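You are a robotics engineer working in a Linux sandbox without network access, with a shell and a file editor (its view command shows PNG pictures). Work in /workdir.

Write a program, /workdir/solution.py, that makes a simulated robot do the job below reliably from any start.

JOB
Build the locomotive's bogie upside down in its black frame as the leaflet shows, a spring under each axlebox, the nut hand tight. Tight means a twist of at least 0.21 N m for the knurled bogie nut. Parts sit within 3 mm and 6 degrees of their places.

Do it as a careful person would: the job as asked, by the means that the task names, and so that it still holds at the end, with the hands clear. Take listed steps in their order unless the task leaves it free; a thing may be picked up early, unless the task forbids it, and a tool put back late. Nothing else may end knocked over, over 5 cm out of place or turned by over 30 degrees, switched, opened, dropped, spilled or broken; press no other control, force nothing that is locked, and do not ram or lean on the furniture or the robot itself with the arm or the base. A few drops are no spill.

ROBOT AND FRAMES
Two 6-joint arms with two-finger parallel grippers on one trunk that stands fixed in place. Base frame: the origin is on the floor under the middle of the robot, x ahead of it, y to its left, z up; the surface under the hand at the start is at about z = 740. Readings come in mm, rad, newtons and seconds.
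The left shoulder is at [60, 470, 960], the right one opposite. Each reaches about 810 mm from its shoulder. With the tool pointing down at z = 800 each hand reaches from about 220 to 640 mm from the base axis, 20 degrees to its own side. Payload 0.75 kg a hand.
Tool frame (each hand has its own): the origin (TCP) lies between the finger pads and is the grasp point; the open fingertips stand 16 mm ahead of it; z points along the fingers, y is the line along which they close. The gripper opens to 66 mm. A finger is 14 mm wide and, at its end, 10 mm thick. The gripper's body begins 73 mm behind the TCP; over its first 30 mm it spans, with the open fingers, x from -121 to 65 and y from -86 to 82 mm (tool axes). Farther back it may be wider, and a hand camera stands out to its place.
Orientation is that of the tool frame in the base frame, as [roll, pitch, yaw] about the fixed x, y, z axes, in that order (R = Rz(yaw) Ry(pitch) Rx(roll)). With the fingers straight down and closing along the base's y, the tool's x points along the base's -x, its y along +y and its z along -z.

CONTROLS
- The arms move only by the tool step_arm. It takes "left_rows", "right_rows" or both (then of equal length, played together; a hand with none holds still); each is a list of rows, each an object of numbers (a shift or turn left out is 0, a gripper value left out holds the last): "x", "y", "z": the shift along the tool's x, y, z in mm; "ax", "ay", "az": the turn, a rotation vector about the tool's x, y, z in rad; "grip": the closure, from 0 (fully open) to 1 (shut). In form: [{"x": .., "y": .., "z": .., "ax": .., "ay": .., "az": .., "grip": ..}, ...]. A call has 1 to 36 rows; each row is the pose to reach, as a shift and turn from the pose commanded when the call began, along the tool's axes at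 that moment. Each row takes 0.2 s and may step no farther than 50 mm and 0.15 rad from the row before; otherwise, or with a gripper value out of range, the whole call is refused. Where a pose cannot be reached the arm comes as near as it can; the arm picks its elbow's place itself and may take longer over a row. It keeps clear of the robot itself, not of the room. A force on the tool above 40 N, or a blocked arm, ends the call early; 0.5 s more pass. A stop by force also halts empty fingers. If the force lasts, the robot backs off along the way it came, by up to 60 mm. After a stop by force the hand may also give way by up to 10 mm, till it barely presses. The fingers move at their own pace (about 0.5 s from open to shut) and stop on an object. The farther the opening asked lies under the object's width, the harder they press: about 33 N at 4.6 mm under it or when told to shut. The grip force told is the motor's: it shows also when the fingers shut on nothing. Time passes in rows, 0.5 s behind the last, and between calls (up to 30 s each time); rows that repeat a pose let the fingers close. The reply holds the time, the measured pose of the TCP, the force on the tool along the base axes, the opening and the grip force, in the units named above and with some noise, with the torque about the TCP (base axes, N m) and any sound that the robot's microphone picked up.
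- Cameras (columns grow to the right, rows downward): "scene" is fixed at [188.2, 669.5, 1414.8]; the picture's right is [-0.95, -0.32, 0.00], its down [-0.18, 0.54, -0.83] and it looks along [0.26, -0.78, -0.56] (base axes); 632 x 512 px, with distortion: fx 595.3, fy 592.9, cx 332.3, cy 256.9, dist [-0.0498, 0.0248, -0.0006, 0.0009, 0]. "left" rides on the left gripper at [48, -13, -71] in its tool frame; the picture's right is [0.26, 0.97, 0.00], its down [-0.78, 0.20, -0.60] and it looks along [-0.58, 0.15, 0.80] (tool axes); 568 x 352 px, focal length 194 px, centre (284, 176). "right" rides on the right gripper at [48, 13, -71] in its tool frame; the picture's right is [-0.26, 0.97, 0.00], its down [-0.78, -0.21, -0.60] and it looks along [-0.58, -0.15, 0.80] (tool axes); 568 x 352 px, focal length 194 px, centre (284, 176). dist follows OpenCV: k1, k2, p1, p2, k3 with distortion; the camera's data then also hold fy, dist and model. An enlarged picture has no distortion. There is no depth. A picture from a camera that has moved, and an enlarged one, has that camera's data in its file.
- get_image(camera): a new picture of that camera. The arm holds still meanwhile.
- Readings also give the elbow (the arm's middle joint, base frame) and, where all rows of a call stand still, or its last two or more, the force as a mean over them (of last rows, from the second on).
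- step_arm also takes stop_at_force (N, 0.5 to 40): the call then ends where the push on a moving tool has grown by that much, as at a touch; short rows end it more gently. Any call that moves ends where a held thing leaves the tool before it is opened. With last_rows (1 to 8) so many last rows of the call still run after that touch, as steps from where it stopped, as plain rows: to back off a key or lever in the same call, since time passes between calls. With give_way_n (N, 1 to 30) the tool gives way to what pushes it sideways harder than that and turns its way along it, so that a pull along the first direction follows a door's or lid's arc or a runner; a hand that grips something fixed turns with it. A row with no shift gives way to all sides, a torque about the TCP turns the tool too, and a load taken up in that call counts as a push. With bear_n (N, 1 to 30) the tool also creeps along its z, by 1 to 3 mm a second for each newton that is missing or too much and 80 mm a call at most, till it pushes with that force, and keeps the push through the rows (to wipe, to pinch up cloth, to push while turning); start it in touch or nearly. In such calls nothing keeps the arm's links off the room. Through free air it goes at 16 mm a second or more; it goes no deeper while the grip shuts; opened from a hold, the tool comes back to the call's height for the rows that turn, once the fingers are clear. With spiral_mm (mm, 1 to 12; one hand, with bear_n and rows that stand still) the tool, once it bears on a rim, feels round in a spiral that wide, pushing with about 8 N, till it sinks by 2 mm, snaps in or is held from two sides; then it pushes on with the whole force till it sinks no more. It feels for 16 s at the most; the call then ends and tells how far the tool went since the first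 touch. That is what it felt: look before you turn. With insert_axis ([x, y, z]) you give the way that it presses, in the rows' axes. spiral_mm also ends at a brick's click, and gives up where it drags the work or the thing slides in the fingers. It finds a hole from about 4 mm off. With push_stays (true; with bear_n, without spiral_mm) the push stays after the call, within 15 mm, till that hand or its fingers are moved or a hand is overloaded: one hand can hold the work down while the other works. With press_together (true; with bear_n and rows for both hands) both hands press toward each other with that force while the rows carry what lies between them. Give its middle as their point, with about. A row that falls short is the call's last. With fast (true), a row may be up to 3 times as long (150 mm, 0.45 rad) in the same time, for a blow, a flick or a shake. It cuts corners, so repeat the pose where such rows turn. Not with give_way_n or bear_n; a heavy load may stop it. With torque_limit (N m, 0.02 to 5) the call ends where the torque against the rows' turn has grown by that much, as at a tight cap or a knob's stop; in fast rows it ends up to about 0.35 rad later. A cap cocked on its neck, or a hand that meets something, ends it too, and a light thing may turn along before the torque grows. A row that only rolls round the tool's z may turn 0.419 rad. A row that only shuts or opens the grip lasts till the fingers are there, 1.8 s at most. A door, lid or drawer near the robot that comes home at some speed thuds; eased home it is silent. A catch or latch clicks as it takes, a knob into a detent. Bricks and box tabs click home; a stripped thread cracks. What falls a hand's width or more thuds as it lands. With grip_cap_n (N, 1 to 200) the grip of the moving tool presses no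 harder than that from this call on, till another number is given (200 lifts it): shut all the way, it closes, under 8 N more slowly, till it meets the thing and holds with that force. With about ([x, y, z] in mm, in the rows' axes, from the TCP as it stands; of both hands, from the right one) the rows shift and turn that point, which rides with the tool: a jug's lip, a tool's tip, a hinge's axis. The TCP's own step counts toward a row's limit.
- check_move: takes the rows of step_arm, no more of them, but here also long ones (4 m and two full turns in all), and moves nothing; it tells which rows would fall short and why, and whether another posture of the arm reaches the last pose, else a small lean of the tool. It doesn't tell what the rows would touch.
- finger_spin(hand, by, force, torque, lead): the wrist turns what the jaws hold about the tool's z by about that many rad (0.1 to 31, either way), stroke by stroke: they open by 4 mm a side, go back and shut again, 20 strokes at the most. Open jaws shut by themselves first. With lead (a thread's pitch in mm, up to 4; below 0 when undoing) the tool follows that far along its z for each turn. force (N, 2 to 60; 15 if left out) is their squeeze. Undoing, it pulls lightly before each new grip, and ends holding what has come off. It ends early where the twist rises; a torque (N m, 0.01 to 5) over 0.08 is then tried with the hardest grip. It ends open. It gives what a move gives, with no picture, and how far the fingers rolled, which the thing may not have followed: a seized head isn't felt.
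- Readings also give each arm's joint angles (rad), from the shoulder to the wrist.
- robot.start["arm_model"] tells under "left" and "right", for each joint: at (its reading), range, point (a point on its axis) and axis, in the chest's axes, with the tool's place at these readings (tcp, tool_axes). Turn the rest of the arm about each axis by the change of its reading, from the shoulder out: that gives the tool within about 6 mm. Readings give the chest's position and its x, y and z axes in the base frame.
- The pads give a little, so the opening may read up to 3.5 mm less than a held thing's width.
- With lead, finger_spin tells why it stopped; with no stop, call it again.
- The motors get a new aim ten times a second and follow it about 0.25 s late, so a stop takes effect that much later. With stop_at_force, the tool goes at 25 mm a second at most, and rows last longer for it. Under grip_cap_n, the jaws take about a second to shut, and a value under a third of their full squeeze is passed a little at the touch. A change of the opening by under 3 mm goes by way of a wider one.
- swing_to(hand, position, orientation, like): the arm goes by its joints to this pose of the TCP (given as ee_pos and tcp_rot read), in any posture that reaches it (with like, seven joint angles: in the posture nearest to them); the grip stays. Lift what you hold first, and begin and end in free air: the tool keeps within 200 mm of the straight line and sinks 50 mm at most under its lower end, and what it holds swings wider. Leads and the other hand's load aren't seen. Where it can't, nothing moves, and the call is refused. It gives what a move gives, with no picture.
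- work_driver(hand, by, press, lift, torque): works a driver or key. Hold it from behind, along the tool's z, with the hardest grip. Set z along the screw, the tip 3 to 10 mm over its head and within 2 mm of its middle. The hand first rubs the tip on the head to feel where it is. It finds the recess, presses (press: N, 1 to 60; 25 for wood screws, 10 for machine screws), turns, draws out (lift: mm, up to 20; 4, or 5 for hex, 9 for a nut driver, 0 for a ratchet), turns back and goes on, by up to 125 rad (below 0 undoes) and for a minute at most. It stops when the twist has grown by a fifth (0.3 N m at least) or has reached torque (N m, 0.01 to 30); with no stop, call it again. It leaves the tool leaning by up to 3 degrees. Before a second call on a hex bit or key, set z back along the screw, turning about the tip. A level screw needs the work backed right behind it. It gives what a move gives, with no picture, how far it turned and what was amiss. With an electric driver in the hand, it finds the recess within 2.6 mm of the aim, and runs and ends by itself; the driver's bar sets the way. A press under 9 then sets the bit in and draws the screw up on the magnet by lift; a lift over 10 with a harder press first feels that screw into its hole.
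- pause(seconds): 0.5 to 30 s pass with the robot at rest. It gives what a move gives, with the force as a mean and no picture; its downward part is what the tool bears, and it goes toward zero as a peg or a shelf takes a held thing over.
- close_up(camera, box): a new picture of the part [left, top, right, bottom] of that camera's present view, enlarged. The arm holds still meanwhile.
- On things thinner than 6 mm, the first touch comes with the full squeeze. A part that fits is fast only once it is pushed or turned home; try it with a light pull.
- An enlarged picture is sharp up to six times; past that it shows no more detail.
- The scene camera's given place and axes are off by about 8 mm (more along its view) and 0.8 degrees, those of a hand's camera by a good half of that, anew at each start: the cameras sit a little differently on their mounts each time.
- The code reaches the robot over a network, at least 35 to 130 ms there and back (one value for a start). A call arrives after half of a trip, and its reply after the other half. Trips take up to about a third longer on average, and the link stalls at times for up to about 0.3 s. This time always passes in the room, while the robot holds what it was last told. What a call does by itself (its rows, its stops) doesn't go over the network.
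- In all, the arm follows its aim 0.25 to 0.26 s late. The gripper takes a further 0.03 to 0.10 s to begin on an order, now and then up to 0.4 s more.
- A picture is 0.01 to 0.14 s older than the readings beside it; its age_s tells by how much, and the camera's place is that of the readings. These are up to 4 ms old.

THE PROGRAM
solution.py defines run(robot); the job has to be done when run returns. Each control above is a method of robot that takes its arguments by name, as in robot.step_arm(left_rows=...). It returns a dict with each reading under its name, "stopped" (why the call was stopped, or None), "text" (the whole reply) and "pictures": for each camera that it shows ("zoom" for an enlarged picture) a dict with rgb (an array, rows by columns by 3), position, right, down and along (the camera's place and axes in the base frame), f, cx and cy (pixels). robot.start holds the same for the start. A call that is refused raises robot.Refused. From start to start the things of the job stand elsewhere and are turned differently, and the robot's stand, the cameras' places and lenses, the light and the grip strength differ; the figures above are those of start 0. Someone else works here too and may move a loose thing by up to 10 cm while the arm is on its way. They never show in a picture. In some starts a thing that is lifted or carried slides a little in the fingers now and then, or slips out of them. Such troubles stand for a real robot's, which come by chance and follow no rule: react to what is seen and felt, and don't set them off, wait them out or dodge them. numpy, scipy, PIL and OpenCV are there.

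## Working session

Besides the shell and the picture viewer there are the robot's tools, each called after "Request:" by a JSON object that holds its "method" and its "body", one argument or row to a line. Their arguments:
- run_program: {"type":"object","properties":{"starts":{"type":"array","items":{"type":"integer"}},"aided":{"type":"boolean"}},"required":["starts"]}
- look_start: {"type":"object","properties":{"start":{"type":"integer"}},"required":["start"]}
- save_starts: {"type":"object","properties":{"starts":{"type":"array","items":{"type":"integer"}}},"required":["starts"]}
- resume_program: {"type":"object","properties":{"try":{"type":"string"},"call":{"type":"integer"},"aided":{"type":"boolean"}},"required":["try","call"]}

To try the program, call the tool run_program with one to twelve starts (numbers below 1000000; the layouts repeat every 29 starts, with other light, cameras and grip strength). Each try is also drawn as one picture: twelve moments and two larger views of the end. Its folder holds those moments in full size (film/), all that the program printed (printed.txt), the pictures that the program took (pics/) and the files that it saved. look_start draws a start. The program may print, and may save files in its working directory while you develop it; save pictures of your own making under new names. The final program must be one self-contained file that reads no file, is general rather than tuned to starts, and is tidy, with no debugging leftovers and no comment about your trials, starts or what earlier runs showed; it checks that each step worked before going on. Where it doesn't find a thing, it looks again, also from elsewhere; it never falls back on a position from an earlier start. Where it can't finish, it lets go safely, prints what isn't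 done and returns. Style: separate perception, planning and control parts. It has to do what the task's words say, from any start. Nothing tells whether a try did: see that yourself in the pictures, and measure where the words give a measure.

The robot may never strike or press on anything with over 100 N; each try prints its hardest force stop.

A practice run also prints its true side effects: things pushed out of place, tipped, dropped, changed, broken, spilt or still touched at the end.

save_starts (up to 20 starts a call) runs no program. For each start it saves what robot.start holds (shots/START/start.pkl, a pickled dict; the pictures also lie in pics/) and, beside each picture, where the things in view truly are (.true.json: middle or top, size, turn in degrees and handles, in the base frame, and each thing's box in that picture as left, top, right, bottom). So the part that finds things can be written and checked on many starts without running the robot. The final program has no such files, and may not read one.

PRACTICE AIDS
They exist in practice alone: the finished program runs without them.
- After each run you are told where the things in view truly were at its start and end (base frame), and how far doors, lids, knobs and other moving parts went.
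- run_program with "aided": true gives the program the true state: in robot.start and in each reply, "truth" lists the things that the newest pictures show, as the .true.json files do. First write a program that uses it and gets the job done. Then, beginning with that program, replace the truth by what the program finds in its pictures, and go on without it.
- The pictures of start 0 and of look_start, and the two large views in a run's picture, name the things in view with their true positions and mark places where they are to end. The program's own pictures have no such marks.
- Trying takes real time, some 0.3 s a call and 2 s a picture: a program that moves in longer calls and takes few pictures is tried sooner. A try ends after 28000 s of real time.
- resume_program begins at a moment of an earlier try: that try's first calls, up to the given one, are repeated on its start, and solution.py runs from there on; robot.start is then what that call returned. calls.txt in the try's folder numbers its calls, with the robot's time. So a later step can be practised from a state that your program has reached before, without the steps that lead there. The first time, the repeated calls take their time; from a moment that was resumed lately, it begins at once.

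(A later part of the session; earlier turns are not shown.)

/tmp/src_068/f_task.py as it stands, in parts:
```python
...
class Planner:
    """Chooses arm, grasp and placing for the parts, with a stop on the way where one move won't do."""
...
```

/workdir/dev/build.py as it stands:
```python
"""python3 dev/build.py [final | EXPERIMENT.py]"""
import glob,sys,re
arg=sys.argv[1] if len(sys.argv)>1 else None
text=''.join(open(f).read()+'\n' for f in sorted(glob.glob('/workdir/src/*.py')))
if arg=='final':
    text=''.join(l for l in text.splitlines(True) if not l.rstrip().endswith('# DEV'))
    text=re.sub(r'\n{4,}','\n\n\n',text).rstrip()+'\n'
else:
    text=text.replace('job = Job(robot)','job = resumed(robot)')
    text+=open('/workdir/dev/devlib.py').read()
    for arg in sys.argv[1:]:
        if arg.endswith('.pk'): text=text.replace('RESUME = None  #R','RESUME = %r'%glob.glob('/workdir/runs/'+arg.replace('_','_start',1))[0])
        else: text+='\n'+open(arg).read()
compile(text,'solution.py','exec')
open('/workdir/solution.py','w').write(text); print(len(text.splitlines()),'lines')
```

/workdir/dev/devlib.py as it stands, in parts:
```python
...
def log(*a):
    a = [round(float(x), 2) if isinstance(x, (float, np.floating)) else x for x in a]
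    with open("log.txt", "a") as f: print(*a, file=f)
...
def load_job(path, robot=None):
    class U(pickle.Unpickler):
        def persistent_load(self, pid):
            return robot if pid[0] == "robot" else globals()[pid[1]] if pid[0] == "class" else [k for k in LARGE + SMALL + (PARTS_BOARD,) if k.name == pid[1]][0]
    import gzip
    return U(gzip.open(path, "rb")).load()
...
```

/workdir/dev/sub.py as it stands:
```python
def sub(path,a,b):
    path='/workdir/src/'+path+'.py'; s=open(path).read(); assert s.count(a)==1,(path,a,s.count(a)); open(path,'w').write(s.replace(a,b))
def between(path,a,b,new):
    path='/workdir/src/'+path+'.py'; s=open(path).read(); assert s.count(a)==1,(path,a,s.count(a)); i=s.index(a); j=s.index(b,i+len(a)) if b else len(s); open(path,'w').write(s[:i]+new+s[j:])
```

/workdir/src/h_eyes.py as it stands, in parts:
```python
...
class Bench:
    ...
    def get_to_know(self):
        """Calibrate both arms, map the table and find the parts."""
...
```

```bash
cd /workdir; sed -n '/def calibrate/,$p' src/h_eyes.py | grep -v '# DEV' | sed -n '44,260p'
```

```text
        stock.ground = Ground(board, views, stock.parts)
        self.search(stock.missing, None)
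        stock.ground = Ground(board, views, stock.parts)

    # ---- getting about ----

    def cross(self, arm, goal):
        """Take the hand, and what it holds, over everything to the goal; after a stop, higher and more slowly."""
        move = self.move if self.move and self.move.arm is arm else None
        room = self.stock.room(move and move.part)
        load = move and Load(move.part.kind, move.grasp)
        for stops in range(5):
            try:
                if arm.flipped:
                    arm.unflip()
                way = room.route(arm.chain, arm.tool, goal, arm.gap, load, 25 * stops)
                if move and (arm.stalls_on(way) or stops and overload(arm.read, arm.load) > -0.6):
                    for turns in room.hoisting(arm.chain, arm.tool, arm.gap, load):
                        arm.turn_joints(turns, CARRYING / 2 / (1 + stops / 2))
                    way = room.route(arm.chain, arm.tool, goal, arm.gap, load, 25 * stops)
                return arm.follow(way, (CARRYING if move else BRISK) / (1 + stops))
            except Stopped:
                pass
            finally:
                if move:
                    self.feel_hold(move)
        raise Trouble("the arm was stopped on its way")

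    def feel_hold(self, move):
        """Note where the carried part now is, provided that the fingers still hold it."""
        move.part.pose = move.arm.tool @ inverse(move.grasp)
        if not move.is_held():
            raise Trouble(f"the {move.part.kind.name} has left the fingers")

    def travel(self, arm, goal):
        """Cross to the goal when the other hand has made way."""
        other = self.left if arm is self.right else self.right
        if norm(other.tool[:3, 3] - parking(other)[:3, 3]) > 30:
            self.park(other)
        self.cross(arm, goal)

    def viewpoint(self, arm, target, distance, without=None, shunned=(), upright=0.0):
        """A tool pose with a steep, free view of the target, if any, and not from the shunned places."""
        room, outward = self.stock.room(without, self.move and self.move.part), arm.chain.bearing(target)
        tools = np.array([arm.facing(target, pointing(rad(yaw), rad(lean), outward + rad(aside)), distance)
                          for yaw in range(0, 360, 20) for lean, aside in VIEWING_LEANS])
        costs = posture_cost(arm.chain, tools)
        tools, costs = tools[np.isfinite(costs)], costs[np.isfinite(costs)]
        if not len(tools):
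            return None
        cameras = tools @ arm.mount
        sights = unit(cameras[:, :3, 3] - target)
        rays = (target + circle(4, 4))[:, None, None] + sights[:, None] * np.arange(6, 150, 3)[:, None]
        costs = 0.1 * costs + np.arccos(sights[:, 2]) + 2 * (rays[..., 2] < at(room.tops, rays)).any(2).mean(0)
        costs += upright * np.abs(cameras[:, 0, 0]) + 0.1 * np.abs(arm.chain.joints(tools) - arm.read).max(1)
        for eye in shunned:
            costs += np.maximum(1 - np.linalg.norm(sights - unit(eye - target), axis=1) / 0.45, 0)
        costs += np.where(room.lack(tools, arm.gap) < 0, 0, np.inf)
        return tools[costs.argmin()] if np.isfinite(costs.min()) else None

    def face(self, arms, target, distance, **wishes):
        """Bring the first of the arms that can see the target to where it does."""
        for arm, farther in itertools.product(arms, (0, 50, 110)):
            tool = self.viewpoint(arm, target, distance + farther, **wishes)
            if tool is not None:
                self.travel(arm, tool)
                return arm
        return None

    def arms_for(self, point):
        return sorted((self.left, self.right), key=lambda arm: norm(point - arm.chain.shoulder) + 90 * (arm is self.left))

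    # ---- searching ----

    def sight_frame(self, arm, *zoomed):
        """Look at the frame from where the hand is; tells whether it is there."""
        view = arm.look()
        fit = self.stock.refit_frame([view, *zoomed])
        seen = fit.score > SURE[FRAME] - 0.12 and fit.count > 120
        if seen:
            self.stock.move_frame(fit.pose)
        return seen

    def sight_board(self, arm):
        """Look whether the board has been shifted."""
        board = self.stock.ground.board
        if self.face([arm], board[:3, 3], 330):
            fit = self.stock.refit_board(arm.look())
            if fit.score > 0.5 and fit.count > 120 and norm(difference(fit.pose, board) * TRAVEL_OF_RIM) > 2.5:
                self.stock.move_board(flat_pose(*fit.pose[:2, 3], yaw_of(fit.pose)))

    def examine(self, arm, view):
        """Enlarge the spots on the table where the arm's present view may show a missing small part."""
        stock = self.stock
        for kind in stock.missing():
            for spot in stock.spots(kind, view) if kind in SMALL else ():
                if kind in stock.missing():
                    fit = recognise(kind, arm.look(spot + corners((-25, -25, 0), (25, 25, 0))), spot, stock.ground, stock.bodies())
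                    stock.note(kind, fit)

    def scan(self, arms, target, distance, shunned):
        """Look over a stretch of the table for the parts that are missing."""
        arm = self.face(arms, target, distance, shunned=shunned, upright=0.5)
        if arm:
            if arm.gap > 25:
                arm.open_to(14)
            if set(self.stock.missing()) & set(LARGE):
                self.stock.add_large(arm.look())
            view = arm.look(target + distance / 330 * corners((-95, -140, 0), (95, 140, 0)))
            shunned.append(view.eye)
            self.examine(arm, view)

    def clear_up_doubts(self):
        """Look from near by at the spots that may be missing parts."""
        stock, checked = self.stock, []
        doubts, stock.doubts = sorted(stock.doubts, key=lambda doubt: -doubt.margin), []
        for doubt in doubts:
            known = [part.middle for part in stock.parts + [other for other in checked if other.kind is doubt.kind]]
            if doubt.kind in stock.missing() and all(norm(doubt.middle - point) > 11 for point in known) and len(checked) < 6:
                checked.append(doubt)
                arm = self.face(self.arms_for(doubt.middle), doubt.middle, 170)
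                if arm:
                    fit = stock.refit(doubt, arm.look(doubt.surroundings))
                    stock.note(doubt.kind, fit)
        stock.doubts = []

    def look_round(self, low, high, distance, sides, shunned):
        """Views from several sides of a box in the frame's axes, made to agree on the frame's place."""
        frame, arm, views = self.stock.frame, self.right, []
        for _ in range(sides):
            if self.stock.missing() and self.face([arm], apply(frame.pose, (low + high) / 2), distance, shunned=shunned):
                arm.open_to(14)
                self.sight_frame(arm)
                view = arm.look(apply(frame.pose, corners(low, high)))
                views.append((view, frame.pose))
                shunned.append(view.eye)
                self.examine(arm, view)
        return [view.moved(frame.pose @ inverse(then)) for view, then in views]

    def search_bogie(self, shunned):
        """Look at the bogie for missing parts that have fallen onto it, and more closely where small ones may be."""
        stock = self.stock
        wider = vec(35, 20, 0) * any(kind in LARGE for kind in stock.missing())
        views = self.look_round(vec(-105, -55, 15) - wider, vec(105, 55, 35) + wider, 290, 3, shunned)
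        for kind in stock.missing() if len(views) > 1 else ():
            for spot in [apply(inverse(stock.frame.pose), spot) for spot in Hunt(kind, views, stock).spots()]:
                reach, near = kind.shape.radius + 12, views
                if kind in SMALL and kind in stock.missing():
                    near = self.look_round(spot - reach, spot + reach, 160, 2, [])
                if kind in stock.missing() and len(near) > 1:
                    part = Part(kind, Hunt(kind, near, stock).best_near(apply(stock.frame.pose, spot)))
                    if part.score > FOUND_ASTRAY[kind] and all(norm(other.middle - part.middle) > 8 for other in stock.of(kind)):
                        stock.parts.append(part)

    def search(self, wanted, near):
        """Scan about the point, if one is given, then the whole table twice, and the bogie in between, while wanted() holds."""
        board = self.stock.ground.board
        rounds = [[(apply(board, (x * way, y, 5)), 330) for y, way in rows for x in columns] for rows, columns in (
            (((-50, 1), (-290, -1), (190, 1)), (-130, 0, 130)), (((250, -1), (70, 1), (-170, -1), (-390, 1)), (-170, -60, 60, 160)))]
        if near is not None:
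            near = vec(*near[:2], TABLE + 5)
            rounds = [[(near, 300)], [(near + shift, 330) for shift in circle(1, 4) * (110, 130, 0)]] + [
                sorted(stations, key=lambda station: norm(station[0] - near)) for stations in rounds]
        shunned, round_bogie = [], []
        for index, stations in enumerate(rounds):
            earlier = list(shunned)
            for target, distance in stations:
                if wanted():
                    seen_from = list(earlier) * (index > 0)
                    self.scan(self.arms_for(target), target, distance, seen_from)
                    shunned += seen_from[-1:]
            self.clear_up_doubts()
            if wanted() and self.stock.of(FRAME) and (index or near is not None and norm(near - self.stock.frame.middle) < 220):
                self.search_bogie(round_bogie)
```

```bash
cd /workdir; for r in 051_start8:572 055_start46:680 062_start63:497 062_start66:492 062_start66:559 063_start77:509 064_start82:526 068_start100:520; do d=runs/${r%%:*}; c=${r##*:}; echo "== $r"; n=$(grep -n "rows $c " $d/log.txt | head -1 | cut -d: -f1); head -$n $d/log.txt | grep PLAN | tail -1 | cut -c1-130; head -$n $d/log.txt | grep -E "rows " | tail -2 | cut -c1-100;  head -$n $d/log.txt | grep -E "!! $c" | cut -c1-90; tail -n +$n $d/log.txt | grep -E "heard" | head -3 | cut -c1-90; tail -n +$n $d/log.txt | grep -E "^stock|PLAN wheel" | head -2 | sed -E 's/array//g; s/ +/ /g' | cut -c1-330; done; sed -n 518,526p runs/068_start100/calls.txt | cut -c1-300; ls runs/068_start100 | head -60 | tr '\n' ' '
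```

```text
== 051_start8:572
PLAN wheel set left table  [547.72 167.79 792.18] [416.    32.   788.67] cost 1.59 lean [26.73 26.82] 13.0 27.0 22.0 [0. 0. 6.] t 
      rows 571 left 2  [553.59 169.21 820.  ] 0.2
      rows 572 left 27 STOP [553.16 164.79 825.82] 0.2
  !! 572 step_arm stopped in row 2 (left hand): the held thing left the tool; the commande
stock [('keep plate', ([527.6 , -50.81, 764.1 ]), 0.74), ('washer', ([389.03, -45.45, 761.92]), 0.94), ('nut', ([ 578.5 , -270.67, 749.02]), 0.87), ('wheel set', ([553.54, 166.86, 784.65]), 0.66)] []
PLAN wheel set left table [553.54 166.86 784.65] [416. 32. 789.] cost 1.72 lean [34.56 21.09] 13.0 27.0 22.0 [ 0. -0. 6.] t 1021.2 cpu 205.8
== 055_start46:680
PLAN wheel set right seat  [498.2   15.69 791.49] [ 333.29 -447.05  791.56] cost 2.45 lean [33.42 14.4 ] 13.0 27.0 33.0 [-0. -0.  
      rows 679 right 2  [494.19  11.1  805.49] 12.2
      rows 680 right 14 STOP [511.15  27.12 876.04] 0.0
  !! 680 step_arm stopped in row 8 (right hand): the held thing left the tool; the command
stock [('keep plate', ([478.17, -97.8 , 764.11]), 0.76), ('washer', ([339.21, -93.98, 761.42]), 0.95), ('nut', ([406.67, 43.44, 759.01]), 0.86), ('wheel set', ([502.32, 104.11, 786.43]), 0.58)] []
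PLAN wheel set left table [502.32 104.11 786.43] [384. 16. 788.67] cost 1.09 lean [27.54 22.5 ] 13.0 27.0 33.0 [-0. 0. 6.] t 940.1 cpu 127.2
== 062_start63:497
PLAN wheel set right seat  [368.66  15.02 788.67] [ 441.07 -498.8   788.67] cost 0.65 lean [30.    0.35] 13.0 27.0 33.0 [ 0. -0.  
      rows 496 right 2  [369.49  17.62 805.63] 12.4
      rows 497 right 33 STOP [403.51 -25.58 895.25] 0.1
  !! 497 step_arm stopped in row 10 (right hand): the held thing left the tool; the comman
stock [('keep plate', ([ 474.08, -155.85, 764.06]), 0.88), ('nut', ([ 308.17, -337.37, 748.98]), 0.85), ('washer', ([ 338.05, -147.81, 760. ]), 0.82), ('wheel set', ([448.27, 69.02, 779.33]), 0.64)] []
PLAN wheel set right seat [448.27 69.02 779.33] [ 440.1 -499.1 788.8] cost 4.81 lean [22.52 7.14] 11.0 25.0 31.0 [-18.87 47.5 26.59] t 868.0 cpu 136.9
== 062_start66:492
PLAN wheel set right seat  [544.97  60.   791.57] [ 453.29 -356.88  791.29] cost 5.13 lean [49.11 22.8 ] 13.0 27.0 33.0 [-0.  0.  
      rows 491 right 2  [548.83  56.17 808.4 ] 12.4
      rows 492 right 25 STOP [561.65  71.91 876.75] 0.0
  !! 492 step_arm stopped in row 16 (right hand): the held thing left the tool; the comman
  !! 561 step_arm None {'heard': 'thud, thud'}
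stock [('wheel set', ([546.49, 164.82, 791.8 ]), 0.67), ('keep plate', ([525.66, -54.36, 764.05]), 0.81), ('washer', ([386.38, -47.15, 759.99]), 0.9), ('nut', ([ 576.62, -272.2 , 749. ]), 0.87), ('wheel set', ([553.38, 81.63, 784.91]), 0.53)] []
PLAN wheel set left table [553.38 81.63 784.91] [400. 32. 788.67] cost 2.62 lean [21.72 21.09] 13.0 27.0 33.0 [0. 0. 6.] t 812.0 cpu 123.6
== 062_start66:559
PLAN wheel set right seat  [401.27  31.23 788.67] [ 453.43 -357.03  790.98] cost 1.88 lean [21.09 14.43] 13.0 27.0 33.0 [-0. -0.  
      rows 558 right 6  [414.61  47.42 860.06] 0.2
      rows 559 right 16 STOP [414.82  47.29 860.33] 0.2
  !! 559 step_arm stopped in row 1 (right hand): the held thing left the tool; the command
  !! 561 step_arm None {'heard': 'thud, thud'}
stock [('keep plate', ([525.66, -54.36, 764.05]), 0.81), ('washer', ([386.38, -47.15, 759.99]), 0.9), ('nut', ([ 576.62, -272.2 , 749. ]), 0.87), ('wheel set', ([554.43, 84.3 , 788.17]), 0.53)] ['wheel set']
PLAN wheel set left table [554.43 84.3 788.17] [400. 32. 788.67] cost 2.75 lean [21.3 21.09] 13.0 27.0 33.0 [-0. -0. 6.] t 1178.1 cpu 167.0
== 063_start77:509
PLAN wheel set right seat  [ 480.92 -400.54  779.  ] [ 452.22 -202.17  790.85] cost 0.21 lean [0.   0.22] 13.0 27.0 33.0 [0. 0. 6.
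      rows 508 right 2  [ 482.76 -404.02  795.65] 12.6
      rows 509 right 23 STOP [ 487.12 -330.44  885.09] 0.1
  !! 509 step_arm stopped in row 13 (right hand): the held thing left the tool; the comman
stock [('keep plate', ([474.8 , -52.78, 764.07]), 0.86), ('wheel set', ([524.64, 256.99, 779.7 ]), 0.63), ('washer', ([336.88, -47.59, 760. ]), 0.89), ('nut', ([324.05, 39.67, 759. ]), 0.89), ('wheel set', ([ 468.85, -268.26, 778.2 ]), 0.61)] []
PLAN wheel set right table [ 468.85 -268.26 778.2 ] [ 480. -400. 779.] cost 0.55 lean [0.09 0. ] 13.0 21.0 33.0 [0. 0. 6.] t 836.3 cpu 109.3
== 064_start82:526
PLAN wheel set right seat  [547.19  18.79 791.37] [ 467.2  -283.89  789.67] cost 3.59 lean [46.61 15.43] 13.0 27.0 33.0 [0. 0. 6.]
      rows 525 right 13  [564.41  30.61 870.48] 12.5
      rows 526 right 27 STOP [432.83   2.19 880.01] 0.0
  !! 526 step_arm stopped in row 15 (right hand): the held thing left the tool; the comman
stock [('keep plate', ([527.8 , -95.65, 764.01]), 0.91), ('wheel set', ([586.41, 166.6 , 783.14]), 0.59), ('washer', ([389.58, -92.04, 759.99]), 0.88), ('nut', ([333.84, 34.38, 749. ]), 0.87)] ['wheel set']
PLAN wheel set left table [586.41 166.6 783.14] [416. 32. 789.] cost 2.66 lean [21.12 21.09] 13.0 27.0 33.0 [0. 0. 6.] t 1062.2 cpu 104.4
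== 068_start100:520
PLAN wheel set left table  [662.85 237.38 783.3 ] [496.   -16.   788.67] cost 5.55 lean [33.27 36.86] 13.0 27.0 33.0 [0. 0. 6.] t 
      rows 519 left 8  [456.35 271.46 941.44] 12.4
      rows 520 left 32 STOP [500.57  16.86 882.41] 0.1
  !! 520 step_arm stopped in row 17 (left hand): the held thing left the tool; the command
  !! 522 step_arm None {'heard': 'thud'}
stock [('keep plate', ([623.56, -48.79, 764.04]), 0.87), ('wheel set', ([645.42, 64.52, 789.72]), 0.62), ('washer', ([484.28, -44.66, 759.99]), 0.88), ('nut', ([ 438.08, -113.76, 750.61]), 0.91)] ['wheel set']
PLAN wheel set left table [645.42 64.52 789.72] [496. -16. 789.] cost 9.19 lean [41.58 33.23] 13.0 27.0 33.0 [-0. -0. 6.] t 1131.5 cpu 102.9
518 837.3 s step_arm
519 839.5 s step_arm
520 843.4 s step_arm
521 844.5 s step_arm
522 845.7 s step_arm
523 847.4 s step_arm
524 852.7 s step_arm
525 860.6 s step_arm
526 861.4 s step_arm
calls.txt film film.png fits.pks job_0089.pk job_0124.pk job_0182.pk job_0234.pk job_0300.pk job_0342.pk job_0383.pk job_0437.pk job_0498.pk job_0520trouble.pk job_0555hunt.pk job_0599hunt.pk job_0669hunt.pk job_0755.pk job_0848hunt.pk job_0938hunt.pk job_1027hunt.pk lags.pks log.txt pics printed.txt solution.py views00.pks views01.pks views02.pks views03.pks views04.pks views05.pks views06.pks 
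```

```bash
cd /workdir; cat > /tmp/c.py <<'E'
exec(open('/workdir/dev/t_plan.py').read().split("if __name__")[0])
import glob
for r in ['055_start46/job_0680','062_start63/job_0497','062_start66/job_0492','063_start77/job_0509','064_start82/job_0526','068_start100/job_0520']:
    f=glob.glob('/workdir/runs/'+r+'*')
    if not f: print(r,'none'); continue
    try:
        j=load_job(f[0])
    except Exception as e:
        print(r,e); continue
    m=j.move
    if m is None: print(r,'no move'); continue
    p=m.part.pose
    print(r, np.round(p[:3,3]), 'axle',np.round(p[:3,2],2), 'start axle',np.round(m.start[:3,2],2),'goal axle',np.round(m.goal[:3,2],2), 'board',np.round(j.stock.ground.board[:3,3]))
E
python3 /tmp/c.py 2>&1 | tail -8; grep -n "def load_job" -A12 dev/*.py | head -30; grep -v '# DEV' src/f_room.py
```

```text
055_start46/job_0680 [513.  30. 870.] axle [ 1.    0.02 -0.  ] start axle [ 1.  0. -0.] goal axle [-0.91  0.41 -0.01] board [440.  -4. 740.]
062_start63/job_0497 [405. -24. 891.] axle [ 0.34 -0.94 -0.07] start axle [ 0.5  -0.87 -0.  ] goal axle [-0.98  0.18 -0.  ] board [437. -60. 740.]
062_start66/job_0492 [562.  77. 872.] axle [-1.   -0.01 -0.02] start axle [-1.    0.01 -0.  ] goal axle [ 0.31  0.95 -0.01] board [487.  41. 740.]
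063_start77/job_0509 [ 487. -330.  879.] axle [-0.82 -0.57 -0.01] start axle [-1.    0.   -0.01] goal axle [ 0. -1. -0.] board [438.  41. 740.]
064_start82/job_0526 [430.   5. 876.] axle [ 0.72  0.63 -0.29] start axle [ 1.    0.01 -0.  ] goal axle [ 1.  -0.1  0. ] board [489.  -1. 740.]
068_start100/job_0520 [502.  16. 874.] axle [ 0.98 -0.14  0.16] start axle [ 0.9  -0.41  0.13] goal axle [ 0.26 -0.97  0.  ] board [586.  45. 740.]
dev/devlib.py:67:def load_job(path, robot=None):
dev/devlib.py-68-    class U(pickle.Unpickler):
dev/devlib.py-69-        def persistent_load(self, pid):
dev/devlib.py-70-            return robot if pid[0] == "robot" else globals()[pid[1]] if pid[0] == "class" else [k for k in LARGE + SMALL + (PARTS_BOARD,) if k.name == pid[1]][0]
dev/devlib.py-71-    import gzip
dev/devlib.py-72-    return U(gzip.open(path, "rb")).load()
dev/devlib.py-73-def checkpoint(job, tag=""):
dev/devlib.py-74-    import gzip
dev/devlib.py-75-    with gzip.open("job_%04d%s.pk" % (STATE["calls"], tag), "wb", compresslevel=1) as f: _P(f).dump(job)
dev/devlib.py-76-class Spy:
dev/devlib.py-77-    def __init__(self, robot): self.robot, self.start, self.Refused = robot, robot.start, robot.Refused; self.note(robot.start)
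dev/devlib.py-78-    def note(self, r):
dev/devlib.py-79-        if r.get("truth"):

# ======================================================================================
# Planning: room for the hand
# ======================================================================================

FAR, PLATFORM_FRONT, PLATFORM_TOP = 10.0, 174.0, 865.0
HAND_BOXES = [((-120, -28, -150), (-56, 28, -92)), ((-56, -14, -140), (-30, 14, -116)), ((26, -24, -102), (67, 24, -72)),
              ((-29, -84, -115), (29, 84, -74)), ((-40, -40, -215), (32, 40, -115))]


def skin_of(low, high, spacing):
    """Points all over the faces of a box."""
    axes = [np.linspace(a, b, 2 + int((b - a) / spacing)) for a, b in zip(low, high)]
    points = np.stack(np.meshgrid(*axes), -1).reshape(-1, 3)
    return points[(np.isclose(points, low) | np.isclose(points, high)).any(1)]


def hand_skin():
    """Points on the shut hand; for each, the way it goes as the hand opens and the extra room it needs."""
    pad = [skin_of((-7, 0, z), (7, 10, z), 4.9) for z in (16, 12, 8, 3, -3, -9, -16, -24, -34)]
    pad = [ring[(np.abs(ring[:, 0]) > 6) | (np.abs(ring[:, 1] - 5) > 4)] for ring in pad]
    blade = [skin_of((x0, y0, z), (x1, y1, z), 16) for z, x0, x1, y0, y1 in (
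        (-8, -10, 13.5, 2.4, 12.6), (-16, -12.7, 15, 3.2, 16.3), (-24, -15.6, 16.7, 4, 19.9), (-32, -18.5, 18.2, 4.9, 23.5),
        (-40, -21.3, 19.8, 5.7, 27), (-50, -25, 28, 6.5, 32), (-62, -27, 24, 6.5, 32))]
    groups = [(np.vstack(points) * (1, side, 1), side, room) for points, room in ((pad, 0), (blade, -1)) for side in (1, -1)]
    for low, high in HAND_BOXES:
        fine, coarse = skin_of(low, high, 14), skin_of(low, high, 26)
        groups.append((np.vstack([fine[fine[:, 2] > -80], coarse[(coarse[:, 2] <= -80) & (coarse[:, 2] > low[2])]]), 0, 3))
    return tuple(np.concatenate(column) for column in zip(*[
        (points, np.full(len(points), side), np.full(len(points), room)) for points, side, room in groups]))


SKIN, SKIN_SIDE, SKIN_ROOM = hand_skin()
FINGER_SKIN, BODY_SKIN = np.flatnonzero(SKIN_SIDE), np.flatnonzero(SKIN_SIDE == 0)
PAD_EDGES = (SKIN_ROOM == 0) & (np.abs(SKIN[:, 0]) > 6) & (np.abs(np.abs(SKIN[:, 1]) - 5) > 4)
PAD_CORNERS = np.flatnonzero(PAD_EDGES & np.isin(SKIN[:, 2], (TIP, 3, -16)))
OUTERMOST = np.r_[np.flatnonzero(PAD_EDGES & (SKIN[:, 2] == TIP)), BODY_SKIN[ConvexHull(SKIN[BODY_SKIN]).vertices]]


def hand_points(tools, gaps, which=slice(None)):
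    """The skin of the hand at each of the poses and openings, as [pose, point, axis]."""
    spread_by = (tools[:, :3, 1] * np.reshape(gaps, (-1, 1)) / 2)[:, None] * SKIN_SIDE[which, None]
    return SKIN[which] @ tools[:, :3, :3].transpose(0, 2, 1) + tools[:, None, :3, 3] + spread_by


def platform_gap(tools):
    """How far the hand stays ahead of the robot's platform or above it."""
    x, z = (tools[..., axis, :3] @ SKIN[OUTERMOST].T + tools[..., axis, 3:] for axis in (0, 2))
    return np.maximum(x - PLATFORM_FRONT, z - PLATFORM_TOP).min(-1)


@functools.lru_cache(maxsize=None)
def field_of(shape):
    """The distances from the shape, up to FAR, on a grid: its corner, its cell and its values."""
    cell, low = 0.75 if shape.radius < 30 else 1.5, shape.low - FAR
    values = np.full(((shape.high + FAR - low) / cell).astype(int) + 3, FAR, np.float32)
    for hull, planes in zip(shape.hulls, shape.planes):
        block = tuple(slice(int(a / cell), int(b / cell) + 2) for a, b in zip(hull.min(0) - shape.low, hull.max(0) + FAR - low))
        x, y, z = (axis * cell + corner for axis, corner in zip(np.ogrid[block], low))
        height = functools.reduce(np.maximum, (a * x + b * y + c * z + d for a, b, c, d in planes))
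        values[block] = np.minimum(values[block], height)
    return low, cell, values


def raised(tools, height):
    tools = np.array(tools)
    tools[..., 2, 3] += height
    return tools


def backed(tools, distance):
    return tools @ pose(-distance * EZ)


class Load:
    """A part in the hand: its pose and its corners, in the tool's axes."""

    def __init__(self, kind, grasp):
        self.kind, self.pose = kind, inverse(grasp)
        self.points = apply(self.pose, kind.shape.vertices)


class Room:
    """The ground and the bodies (shape, pose) that the hand has to keep clear of."""

    TRAVEL_MARGIN, TRAVEL_SLOPE, TRAVEL_FLOOR = 16.0, 0.7, TABLE + 100
    TUCKING_COST = vec(1.5, 0, 0, 0.3, 0.3, 0.15)

    def __init__(self, ground, bodies):
        self.ground, self.bodies = ground, [(FIXTURES, ground.board)] + bodies

    def with_body(self, shape, place):
        return Room(self.ground, self.bodies[1:] + [(shape, place)])

    def distances(self, points):
        """Each point's distance from the bodies, the board's sides and the clutter, up to FAR."""
        gaps = np.minimum(points[:, 2] - at(self.ground.canopy, points), FAR)
        low = np.flatnonzero(points[:, 2] < TABLE + BOARD_HEIGHT)
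        gaps[low] = np.minimum(gaps[low], self.ground.beyond_board(points[low]))
        low = np.flatnonzero(points[:, 2] < at(self.skyline, points))
        x, y, z = points[low].T
        for shape, place in self.bodies:
            box = apply(place, shape.box_corners)
            (x0, y0, _), (x1, y1, z1) = box.min(0) - FAR, box.max(0) + FAR
            near = low[(x > x0) & (x < x1) & (y > y0) & (y < y1) & (z < z1)]
            if len(near):
                corner, cell, values = field_of(shape)
                cells = (apply(inverse(place), points[near]) - corner) / cell
                gaps[near] = np.minimum(gaps[near], map_coordinates(values, cells.T, order=1, cval=FAR))
        return gaps

    def clearance(self, tools, gaps, which=slice(None)):
        """How far the hand stays from everything but the ground under it, for each pose and opening."""
        if len(tools) > 1 and len(tools) * len(SKIN_ROOM[which]) > 100000:
            halves = zip(np.array_split(tools, 2), np.array_split(gaps, 2))
            return np.concatenate([self.clearance(*half, which) for half in halves])
        points = hand_points(tools, gaps, which)
        return (self.distances(points.reshape(-1, 3)).reshape(points.shape[:2]) - SKIN_ROOM[which]).min(1)

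    def height(self, tools, gaps):
        """How high the hand stands over the table or the board."""
        points = hand_points(tools, gaps, OUTERMOST)
        return (points[..., 2] - self.ground.level(points) - SKIN_ROOM[OUTERMOST]).min(1)

    def tops(self):
        """A map of the bodies' heights (zero where there is none)."""
        tops = np.zeros(GRID.shape[:2], np.float32)
        hulls = [apply(place, hull) for shape, place in self.bodies for hull in shape.hulls]
        for hull in sorted(hulls, key=lambda hull: hull[:, 2].max()):
            cells = ((hull[:, 1::-1] - GRID_LOW[::-1]) / CELL).round().astype(np.int32)
            cv2.fillConvexPoly(tops, cv2.convexHull(cells), float(hull[:, 2].max()))
        return tops

    def skyline(self):
        """A map of the height above which no body is near."""
        return cv2.dilate(self.tops, np.ones((round(2 * FAR / CELL) + 1,) * 2)) + FAR

    def ceiling(self):
        """A map of the least height to travel at."""
        tops = np.maximum(np.maximum(self.tops, self.ground.canopy), TABLE + 28).astype(np.float32)
        return cv2.dilate(tops, disc(self.TRAVEL_MARGIN / CELL)) + self.TRAVEL_MARGIN

    def free(self):
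        """A map of the distance to the nearest thing or edge."""
        bare = (self.ground.room > 0) & (self.tops == 0) & (np.abs(self.ground.beyond_board(GRID)) > CELL)
        return cv2.distanceTransform(bare.astype(np.uint8), cv2.DIST_L2, 3) * CELL

    def inland(self):
        """A map of the distance from the table's near edge."""
        return np.cumsum(np.maximum.accumulate(self.ground.open, 0), 0) * CELL

    def lack(self, tools, gap, load=None, floor=0.0):
        """By how much each pose is too low to travel at."""
        points = hand_points(tools, gap)
        if load:
            points = np.concatenate([points, load.points @ tools[:, :3, :3].transpose(0, 2, 1) + tools[:, None, :3, 3]], 1)
        return (np.maximum(at(self.ceiling, points), np.reshape(floor, (-1, 1))) - points[..., 2]).max(1)

    def drop_risk(self, tools, load):
        """How easily the load would get off the table, if it fell from each pose."""
        rolls_off = (load.kind is WHEEL_SET) * (1 - (tools[:, 0, :3] @ load.pose[:3, 2]) ** 2)
        return np.exp((50 - at(self.inland, (tools @ load.pose)[:, :3, 3])) / (40 + 200 * rolls_off))

    def rolled(self, chain, way, load):
        """The way with the hand rolled after its start and back before its end, so that the load is safest on it."""
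        def variant(first, last):
            before, after = (np.arange(0, roll, math.copysign(0.08, roll)) for roll in (first, last))
            poses = np.concatenate([way[:1].repeat(len(before), 0), way, way[-1:].repeat(len(after), 0)])
            return poses @ np.array([pose(rotation=rot_z(roll)) for roll in np.r_[before, np.linspace(first, last, len(way)), after[::-1]]])

        def cost(tools):
            steps = np.linalg.norm(np.diff(tools[:, :2, 3], axis=0), axis=1)
            return (self.drop_risk(tools[1:], load) + 0.05) @ (steps + 3) + 1000 * (np.abs(chain.joints(tools)[:, 5]) > JOINT_HIGH[5]).sum()

        return min(itertools.starmap(variant, itertools.product(0.3 * np.arange(-5, 6), repeat=2)), key=cost)

    def route(self, chain, start, goal, gap, load=None, higher=0.0):
        """Poses from the start up, over all that stands in the way or may have been put there, and down to the goal."""
        way = np.array([start] + chain.sweep(start, goal))
        if load and load.kind is WHEEL_SET:
            way = self.rolled(chain, way, load)
        along = np.cumsum(np.r_[0, np.linalg.norm(np.diff(way[:, :2, 3], axis=0), axis=1)])
        lifted, floor = way, (self.TRAVEL_FLOOR + higher) * (np.minimum(along, along[-1] - along) > 30)
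        for _ in range(2):
            least = lifted[:, 2, 3] + self.lack(lifted, gap, load, floor)
            heights = (least - self.TRAVEL_SLOPE * np.abs(along[:, None] - along)).max(1)
            heights = np.maximum(heights, lifted[:, 2, 3])
            lifted = np.array([chain.within_reach(tool) for tool in raised(way, heights - way[:, 2, 3])])
        return line(start, lifted[0]) + list(lifted[1:]) + line(lifted[-1], goal)

    def hoisting(self, chain, start, gap, load):
        """The joints' turns, stage by stage, that bring in a load which is too heavy for the shoulder where it is.

        The elbow lifts it and the wrist tucks it under the forearm, while the waist keeps it over the table; only then
        do the shoulder and the elbow fold, by turns. If these two worked against each other, that would read as a blow.
        """
        first, options = chain.joints(start), []
        most_lift = max(first[2] - CRANK - 0.22, 0)
        for lift in np.unique(np.minimum(np.arange(0, 0.6, 0.08), most_lift)):
            wrists = [backed(chain.tool(q), HAND)[:3, 3] for q in (first, first - lift * np.eye(6)[2])]
            lifted = chain.joints(shifted(start, wrists[1] - wrists[0]))
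            for waist, swivel, bend, roll in itertools.product((1, 0.7, 0.4, 0.1), (0, -0.5, 0.5, -0.9, 0.9), (1.0, 1.5, 1.85, 2.12),
                                                               (0, -0.7, 0.7, -1.4, 1.4)):
                tucked = np.r_[waist * lifted[0], lifted[1:3], swivel, max(bend, lifted[4]), np.clip(lifted[5] + roll, -2.8, 2.8)]
                cost = 10 * max(overload(tucked, load.kind.weight), 0) + leverage(tucked) + np.abs(tucked - lifted) @ self.TUCKING_COST
                options.append((cost, lifted, tucked))
        least = np.inf
        for cost, lifted, tucked in sorted(options, key=lambda option: option[0]):
            if cost < least:
                tools = np.array([chain.tool(q) for q in np.linspace(lifted, tucked, 17)])
                cost += 5 * self.drop_risk(tools, load).mean()
                cost += max(self.lack(tools, gap, load, TABLE + 60).max(), 0) ** 2 / 30 if cost < least else 0
                if cost < least:
                    least, stages = cost, [lifted - first, tucked - lifted]
        return stages + 2 * [vec(0, -0.165, -0.03, 0, 0, 0), vec(0, 0.015, 0.235, 0, -0.15, 0)]
```

```bash
cd /workdir; sed -n '/    def build/,/def work_on/p' src/i_job.py; grep -n "def resumed" -A22 dev/devlib.py
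```

```text
    def build(self):
        """Work on the first empty seat till none is left, or till one has taken too many attempts."""
        if not self.planner:
            self.get_to_know()
            self.planner = Planner(self.stock, self.left, self.right)
        upset = False
        while self.empty_seats():
            seat = self.empty_seats()[0]
            if not seat.attempts: checkpoint(self)  # DEV
            seat.attempts += 1
            if seat.attempts > MOST_ATTEMPTS:
                raise Trouble(f"the {seat.kind.name} could not be fitted")
            try:
                if upset:
                    self.recover()
                upset = False
                self.work_on(seat)
            except Trouble as trouble:
                log("TROUBLE", trouble)  # DEV
                if seat.attempts < 6: checkpoint(self, "trouble")  # DEV
                upset = True

    def work_on(self, seat):
97:def resumed(robot):
98-    spy = Spy(robot)
99-    if RESUME: job = load_job(RESUME, spy); STATE["calls"] = int(os.path.basename(RESUME)[4:8])
100-    else: job = Job(spy)
101-    for a in (job.left, job.right):
102-        if not hasattr(a, "load"): a.load = 0.0; a.sag -= DROOP * a.chain.rates(a.read)[2]
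103-    job.robot = job.left.robot = job.right.robot = spy
104-    return job
```

```bash
cd /workdir; grep -v '# DEV' src/f_task.py | sed -n '150,420p'
```

```text
    def __init__(self, kind, position, clear, entry, guided, drop=0.0):
        self.kind, self.position = kind, vec(*position)
        self.clear, self.entry, self.guided, self.drop = clear, entry, guided, drop
        self.yaws = {WHEEL_SET: (90, 270), WASHER: range(0, 360, 45), NUT: range(0, 360, 45)}.get(kind, (0, 180))
        self.pose = pose(position, kind.lying(kind.rests[0][0], rad(self.yaws[0])))
        self.part, self.attempts = None, 0


def seats_in_order():
    return ([Seat(SPRING, (x, y, 21), 38, 7, 3.1) for x, y in SLOTS] + [Seat(AXLEBOX, (x, y, 39), 24, 24, 13) for x, y in SLOTS]
            + [Seat(WHEEL_SET, (x, 0, 41.3), 50, 16.3, 11.6, 8.5) for x in (60, -60)]
            + [Seat(KEEP_PLATE, (0, 0, 56), 31, 26, 3.1), Seat(WASHER, (0, 0, 62), 18, 18, 10, 4.5), Seat(NUT, (0, 0, 73), 14, 14, 10.1, 7)])


class Move:
    """One pick and place: the tool's pose in the part's axes, and the part's pose where it is let go."""

    def __init__(self, arm, part, start, grasp, width, openings, goal, seat, cost):
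        self.arm, self.part, self.start, self.grasp, self.width = arm, part, start, grasp, width
        self.opening, self.release = openings
        self.goal, self.seat, self.cost = goal, seat, cost
        self.site, self.askew = None, False

    @property
    def pick(self):
        return self.start @ self.grasp

    def is_held(self):
        return self.width - 4.5 - 0.55 * self.askew * self.part.kind.shape.radius < self.arm.gap < self.width + 2.5


APPROACH, MOST_LEAN = 18.0, rad(53)


def hover_over(kind, tools):
    return raised(backed(tools, APPROACH), 24 if kind in SMALL else 50)


class Planner:
    """Chooses arm, grasp and placing for the parts, with a stop on the way where one move won't do."""

    STOP_COST, ROLLING_COST, GOOD_COST, POOR_COST = 1.2, 1.2, 2.2, 9.2
    ROOM_TO_TAKE, ROOM_TO_LEAVE = -0.3, 1.0
    DRAGS, MOST_DRAG = np.vstack([circle(15, 12), circle(29, 12)]), 33.0

    def __init__(self, stock, left, right):
        self.stock, self.left, self.right = stock, left, right
        self.mishaps, self.dragged = [], {FRAME: 0 * EX, PARTS_BOARD: 0 * EX}

    def pose_cost(self, arm, tools, kind):
        """The cost of the postures, and of being like those in which something went wrong."""
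        costs = posture_cost(arm.chain, tools, kind.weight)
        for failed in self.mishaps:
            alike = (tools[..., :3, :3] * failed[:3, :3]).sum((-1, -2)) > 2.9
            costs += 2.5 * alike * (np.linalg.norm(tools[..., :3, 3] - failed[:3, 3], axis=-1) < 30)
        return costs

    def placing_cost(self, arm, tools, kind, seat):
        """The same, but a seat needs a shoulder that can still lift its load."""
        strain = np.maximum(overload(arm.chain.joints(tools), kind.weight) + 0.1, 0) if seat else 0
        return self.pose_cost(arm, tools, kind) + 8 * strain

    def picks(self, arm, kind, start, others, askew):
        """The grasps that the arm reaches above the ground and whose pads are free, with their widths and first costs."""
        grasps, widths, costs = skewed_grasps(kind, start) if askew else grasps_of(kind)
        keep = grasps[:, :3, 2] @ start[2, :3] < -math.cos(MOST_LEAN)
        keep[keep] = others.clearance(start @ grasps[keep], widths[keep] + 4.6, PAD_CORNERS) > self.ROOM_TO_TAKE
        grasps, widths, costs = grasps[keep], widths[keep], costs[keep]
        height = others.height(start @ grasps, widths + 8)
        costs = costs + self.pose_cost(arm, start @ grasps, kind) + 0.2 * np.maximum(3 - height, 0)
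        keep = np.isfinite(costs) & (height > 0.4)
        return grasps[keep], widths[keep], costs[keep]

    def taking(self, arm, kind, tools, widths, room, others):
        """The cost of what stands near each pick, and the opening that leaves most room."""
        openings = np.minimum(widths[:, None] + 2 * vec(7, 4, 2.3), OPENING)
        clear = np.array([room.clearance(tools, gaps, FINGER_SKIN) for gaps in openings.T])
        opening = openings[np.arange(len(tools)), (clear + 0.05 * openings.T * (clear > 1.0)).argmax(0)]
        clear, hover = clear.max(0), hover_over(kind, tools)
        good = np.flatnonzero(clear > self.ROOM_TO_TAKE)
        if len(good):
            way = [(room, tools, opening, BODY_SKIN), (room, backed(tools, APPROACH / 2), opening, FINGER_SKIN),
                   (room, backed(tools, APPROACH), opening, slice(None)), (others, raised(tools, 12), widths, FINGER_SKIN)]
            clear[good] = np.min([clear[good]] + [space.clearance(poses[good], gaps[good], skin) for space, poses, gaps, skin in way], 0)
        reached = arm.chain.slack(np.array([hover, raised(tools, 25)])).min(0) > -0.08
        return np.where(reached, crowding(clear, self.ROOM_TO_TAKE), np.inf), opening

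    def leaving(self, arm, kind, tools, widths, room, rise):
        """The cost of what stands near each placing, and the opening to let go with."""
        openings = np.minimum(widths[:, None] + 2 * (vec(10, 4.5) if kind is WHEEL_SET else vec(4.5, 2.5)), OPENING)
        clear = np.array([room.clearance(tools, gaps, FINGER_SKIN) for gaps in openings.T])
        choice = (clear[0] < np.minimum(clear[1], 3.0)).astype(int)
        clear = clear[choice, np.arange(len(tools))]
        good = np.flatnonzero(clear > self.ROOM_TO_LEAVE)
        if len(good):
            clear[good] = np.minimum(clear[good], room.clearance(tools[good], widths[good]))
        reached = arm.chain.slack(raised(tools, rise)) > 0
        return np.where(reached, crowding(clear, self.ROOM_TO_LEAVE) + 0.3 * choice, np.inf), openings[np.arange(len(tools)), choice]

    def settings(self, kind, grasps, widths, ways, rest, seat):
        """The ways to set the grasped part down about the origin: the grasp's index, the part's pose, a cost."""
        index, way = np.nonzero(lean_of(ways @ grasps[:, None]) < MOST_LEAN + rad(20))
        places, costs = ways[way], np.zeros(len(index))
        if not len(index):
            return index, places, costs
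        if kind.rests[rest][1] == 0:
            closing = (places @ grasps[index])[:, :2, 1]
            places[:, :3, :3] = Rotation.from_euler("z", np.arctan2(*closing.T)[:, None]).as_matrix() @ places[:, :3, :3]
        tools = places @ grasps[index]
        if seat:
            keep, costs = lean_of(tools) < rad(40), 2 * lean_of(tools) ** 2
            if kind is NUT:
                aside = np.linalg.norm(tools[:, :2, 3], axis=1)
                keep, costs = (lean_of(tools) < rad(7)) & (aside < 4), 4 * aside
            return index[keep], raised(places[keep], seat.drop), costs[keep]
        steep = np.flatnonzero((lean_of(tools) > rad(25)) & (np.abs(tools[:, 2, 1]) < 0.05) & (kind in SMALL))
        hinges = unit(np.cross(tools[steep, :3, 2], -EZ))
        for tilt in (rad(10), rad(20)) if len(steep) else ():
            tipped = places[steep]
            tipped[:, :3, :3] = Rotation.from_rotvec(tilt * hinges).as_matrix() @ tipped[:, :3, :3]
            index, places = np.r_[index, index[steep]], np.concatenate([places, tipped])
            costs = np.r_[costs, np.full(len(steep), 12 * tilt ** 2)]
        places = raised(places, -(places[:, 2, :3] @ kind.shape.vertices.T).min(1))
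        tools = places @ grasps[index]
        lowest = (hand_points(tools, widths[index] + 9, OUTERMOST)[..., 2] - 2 * SKIN_ROOM[OUTERMOST]).min(1)
        drop = np.maximum(1.0 - lowest, 0)
        keep = (drop < (7 if kind is KEEP_PLATE else 5)) & (lean_of(tools) < MOST_LEAN)
        return index[keep], raised(places, drop)[keep], (costs + 0.4 * drop)[keep]

    def best_move(self, arm, part, start, rest, sites, site_costs, seat=None, held=None, ignoring=(), askew=False):
        """The cheapest move of the part from the start onto one of the sites (level poses), or None.

        Reach is reckoned for all pairs of grasp and site; the room around them only for the most
        promising ones. With held (a move under way), the grasp is given.
        """
        kind, start = part.kind, squared(part.kind, start)
        others = self.stock.room(part, *ignoring)
        room = others.with_body(kind.shape, start)
        grasps, widths, costs = (held.grasp[None], vec(held.width), vec(0)) if held else self.picks(arm, kind, start, others, askew)
        ways = pose(rotation=levelled(kind, start)[:3, :3])[None] if askew else stances(kind, rest)
        index, places, extra = self.settings(kind, grasps, widths, ways, rest, seat)
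        if not len(index) or not len(sites):
            return None
        on_site = places @ grasps[index]
        samples, alike = sorts_of(on_site, 0.2)
        typical, sort = sorts_of(on_site[samples], 0.2 if seat else 40)
        placing = (self.placing_cost(arm, sites @ on_site[samples[typical], None], kind, seat) + site_costs)[sort]
        rise = seat.clear + 8 - seat.drop if seat else 25
        opening, release = np.full(len(grasps), held.opening if held else np.nan), np.full(placing.shape, np.nan)
        for effort in itertools.count():
            picking, unseen = costs[index] + extra, np.isnan(opening[index])
            hoped, checked = picking + placing.min(1)[alike], np.where(np.isnan(release), np.inf, placing)
            known = np.where(unseen, np.inf, picking + checked.min(1)[alike])
            if known.min() <= hoped.min() + 0.05 * effort or effort > 40:
                break
            if unseen[hoped.argmin()]:
                batch = np.unique(index[cheapest(np.where(unseen, hoped, np.inf), 60 + 12 * effort)])
                more, opening[batch] = self.taking(arm, kind, start @ grasps[batch], widths[batch], room, others)
                costs[batch] += more
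            else:
                lead = np.full(len(samples), np.inf)
                np.minimum.at(lead, alike[~unseen], picking[~unseen])
                batch = cheapest(np.where(np.isnan(release), lead[:, None] + placing, np.inf).ravel(), 60 + 12 * effort)
                batch = sample, site = np.unravel_index(batch, placing.shape)
                tools = sites[site] @ on_site[samples[sample]]
                more, release[batch] = self.leaving(arm, kind, tools, widths[index[samples[sample]]], others, rise)
                placing[batch] = self.placing_cost(arm, tools, kind, seat) + site_costs[site] + more
        row = known.argmin()
        if np.isinf(known[row]):
            return None
        chosen, site = index[row], checked[alike[row]].argmin()
        move = Move(arm, part, start, grasps[chosen], widths[chosen], (opening[chosen], release[alike[row], site]),
                    sites[site] @ places[row], seat, known[row] - 0.8 * site_costs[site])
        move.site, move.askew = sites[site], held.askew if held else askew
        return move

    def into_frame(self, part, start, seat, **options):
        sites = np.array([self.stock.frame.pose @ pose(seat.position, rot_z(rad(yaw))) for yaw in seat.yaws])
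        return self.best_move(self.right, part, start, 0, sites, np.zeros(len(sites)), seat, **options)

    def free_sites(self, arm, part, rest, away_from=(), ignoring=()):
        """Bare level places where the arm may leave the part, and their costs.

        The right hand has to reach them, unless the part is only taken away from some points.
        A wheel set is best left so that it would roll along the table and not toward its edge.
        """
        kind, room, spots = part.kind, self.stock.room(part, *ignoring), GRID[4::8, 4::8].reshape(-1, 2)
        reach = {a: np.linalg.norm(spots - a.chain.shoulder[:2], axis=1) for a in (arm, self.right)}
        costs = (np.maximum(reach[self.right] - 555, 0) / 50) ** 2
        costs = (np.minimum(costs, 5) if len(away_from) else costs) + (np.maximum(reach[arm] - 570, 0) / 90) ** 2
        costs += np.linalg.norm(spots - part.middle[:2], axis=1) / 500 + 30 / (at(room.ground.room, spots) + 1)
        costs += np.maximum(330 - np.minimum(np.linalg.norm(spots, axis=1), reach[arm]), 0) / 40
        costs += 5 * np.maximum(1 - np.linalg.norm(spots - self.stock.frame.middle[:2], axis=1) / (150 + kind.shape.radius), 0)
        for point in away_from:
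            costs += 8 * (np.linalg.norm(spots - point[:2], axis=1) < 70 + kind.shape.radius)
        usable = (costs < 12) & (room.ground.beyond_board(spots) < 340)
        spots, costs = np.c_[spots[usable], room.ground.level(spots[usable])], costs[usable]
        turns, under = np.array([rot_z(rad(yaw)) for yaw in range(0, 360, 15)]), underside(kind, rest)
        feet, rest_of_it = (spots[:, None, None] + under[which] @ turns.transpose(0, 2, 1) for which in (under[:, 2] < 12, under[:, 2] >= 12))
        free = at(room.free, feet).min(2) * (room.ground.level(feet) == spots[:, None, None, 2]).all(2)
        free *= (rest_of_it[..., 2] + 6 > np.maximum(at(room.skyline, rest_of_it), at(room.ground.canopy, rest_of_it) + FAR)).all(2)
        costs = costs[:, None] + np.where(free > 7, 12 / np.maximum(free, 1), np.inf)
        costs += self.ROLLING_COST * (kind is WHEEL_SET) * (turns @ stances(kind, rest)[0][:3, 2])[:, 1] ** 2
        sites, site_costs = [], []
        while len(sites) < 110 and np.isfinite(costs).any():
            best = costs.min(1).argmin()
            for yaw in np.flatnonzero(np.isfinite(costs[best])):
                sites.append(pose(spots[best], turns[yaw]))
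                site_costs.append(costs[best, yaw])
            costs[np.linalg.norm(spots - spots[best], axis=1) < 45] = np.inf
        return np.reshape(sites, (-1, 4, 4)), np.array(site_costs)

    def onto_table(self, part, start, rest, away_from=(), ignoring=(), askew=False, unlike=()):
        """For each arm that can, its best move of the part to a free place, where it is to lie in that rest
        and to head otherwise than after the moves that it is to be unlike."""
        for arm in (self.right, self.left):
            if norm(start[:2, 3] - arm.chain.shoulder[:2]) < 790:
                sites, costs = self.free_sites(arm, part, rest, away_from, ignoring)
                for other in unlike:
                    keep = np.abs(sites[:, :3, 0] @ other.site[:3, 0]) < math.cos(rad(25))
                    sites, costs = sites[keep], costs[keep]
                move = self.best_move(arm, part, start, rest, sites, costs, ignoring=ignoring, askew=askew)
                if move:
                    yield move

    def plan(self, part, seat, start=None, stops=2, ignoring=()):
        """The first move of the cheapest way into the seat with so many stops at most, and that way's cost."""
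        start = part.pose if start is None else start
        best = self.into_frame(part, start, seat, ignoring=ignoring)
        best, cost = (best, best.cost) if best else (None, np.inf)
        lies = part.kind.rest_of(start)[0]
        ways = [(0, 0, False, self.GOOD_COST)] * (stops > 0)
        if stops > 1:
            ways += [(rest, 1, False, self.POOR_COST) for rest in {lies, 1 if lies else 0}]
            ways += [(lies, 1, True, self.POOR_COST)] * lies_lengthwise(part.kind, start)
        for rest, more_stops, askew, good_enough in ways:
            tried = []
            for _ in range(3 if rest and part.kind in SMALL else 1):
                moves = list(self.onto_table(part, start, rest, (), ignoring, askew, tried)) if cost > good_enough else []
                for move in moves:
                    if move.cost + self.STOP_COST < cost:
                        onward = self.plan(part, seat, levelled(part.kind, move.goal), more_stops, ignoring)[1]
                        if move.cost + self.STOP_COST + onward < cost:
                            best, cost = move, move.cost + self.STOP_COST + onward
                if not moves:
                    break
                tried += moves
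        return best, cost

    def clearing(self, part, away_from):
        """The cheapest move of the part, as it lies, away from the points, or None.

        The right arm is preferred, since the places that both arms reach are few.
        """
        rest = part.kind.rest_of(part.pose)[0]
        moves = list(self.onto_table(part, part.pose, rest, away_from))
        if lies_lengthwise(part.kind, part.pose) and all(move.cost > self.POOR_COST / 2 for move in moves):
            moves += self.onto_table(part, part.pose, rest, away_from, askew=True)
        return min(moves, key=lambda move: move.cost + 3 * (move.arm is self.left), default=None)

    def gripping(self, part, askew=False):
        """A cheap way to take hold of the part, as a move that leads nowhere, or None."""
        kind, start, others, moves = part.kind, squared(part.kind, part.pose), self.stock.room(part), []
        room = others if kind is PARTS_BOARD else others.with_body(kind.shape, start)
        for arm in (self.right, self.left):
            if norm((part.middle - arm.chain.shoulder)[:2]) < 790:
                grasps, widths, costs = self.picks(arm, kind, start, others, askew)
                tried = np.argsort(costs)[np.unique(np.geomspace(1, len(costs), 200).astype(int)) - 1] if len(costs) else []
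                if len(tried):
                    more, openings = self.taking(arm, kind, start @ grasps[tried], widths[tried], room, others)
```

```bash
cd /workdir; python3 - <<'E'
exec(open('dev/sub.py').read())
sub('i_job','''    def build(self):
        """Work on the first empty seat till none is left, or till one has taken too many attempts."""
        if not self.planner:
            self.get_to_know()
            self.planner = Planner(self.stock, self.left, self.right)
        upset = False
''','''    def prepare(self):
        """Get to know the place, starting over twice at the most if that is cut short."""
        for _ in range(2):
            with contextlib.suppress(Trouble):
                return self.get_to_know()
            log("TROUBLE in getting to know")  # DEV
        return self.get_to_know()

    def build(self):
        """Work on the first empty seat till none is left, or till one has taken too many attempts."""
        self.prepare()
        self.planner, upset = Planner(self.stock, self.left, self.right), False
''')
E
python3 dev/build.py; rm -rf /tmp/src_069; cp -r src /tmp/src_069
```

```text
3593 lines
```

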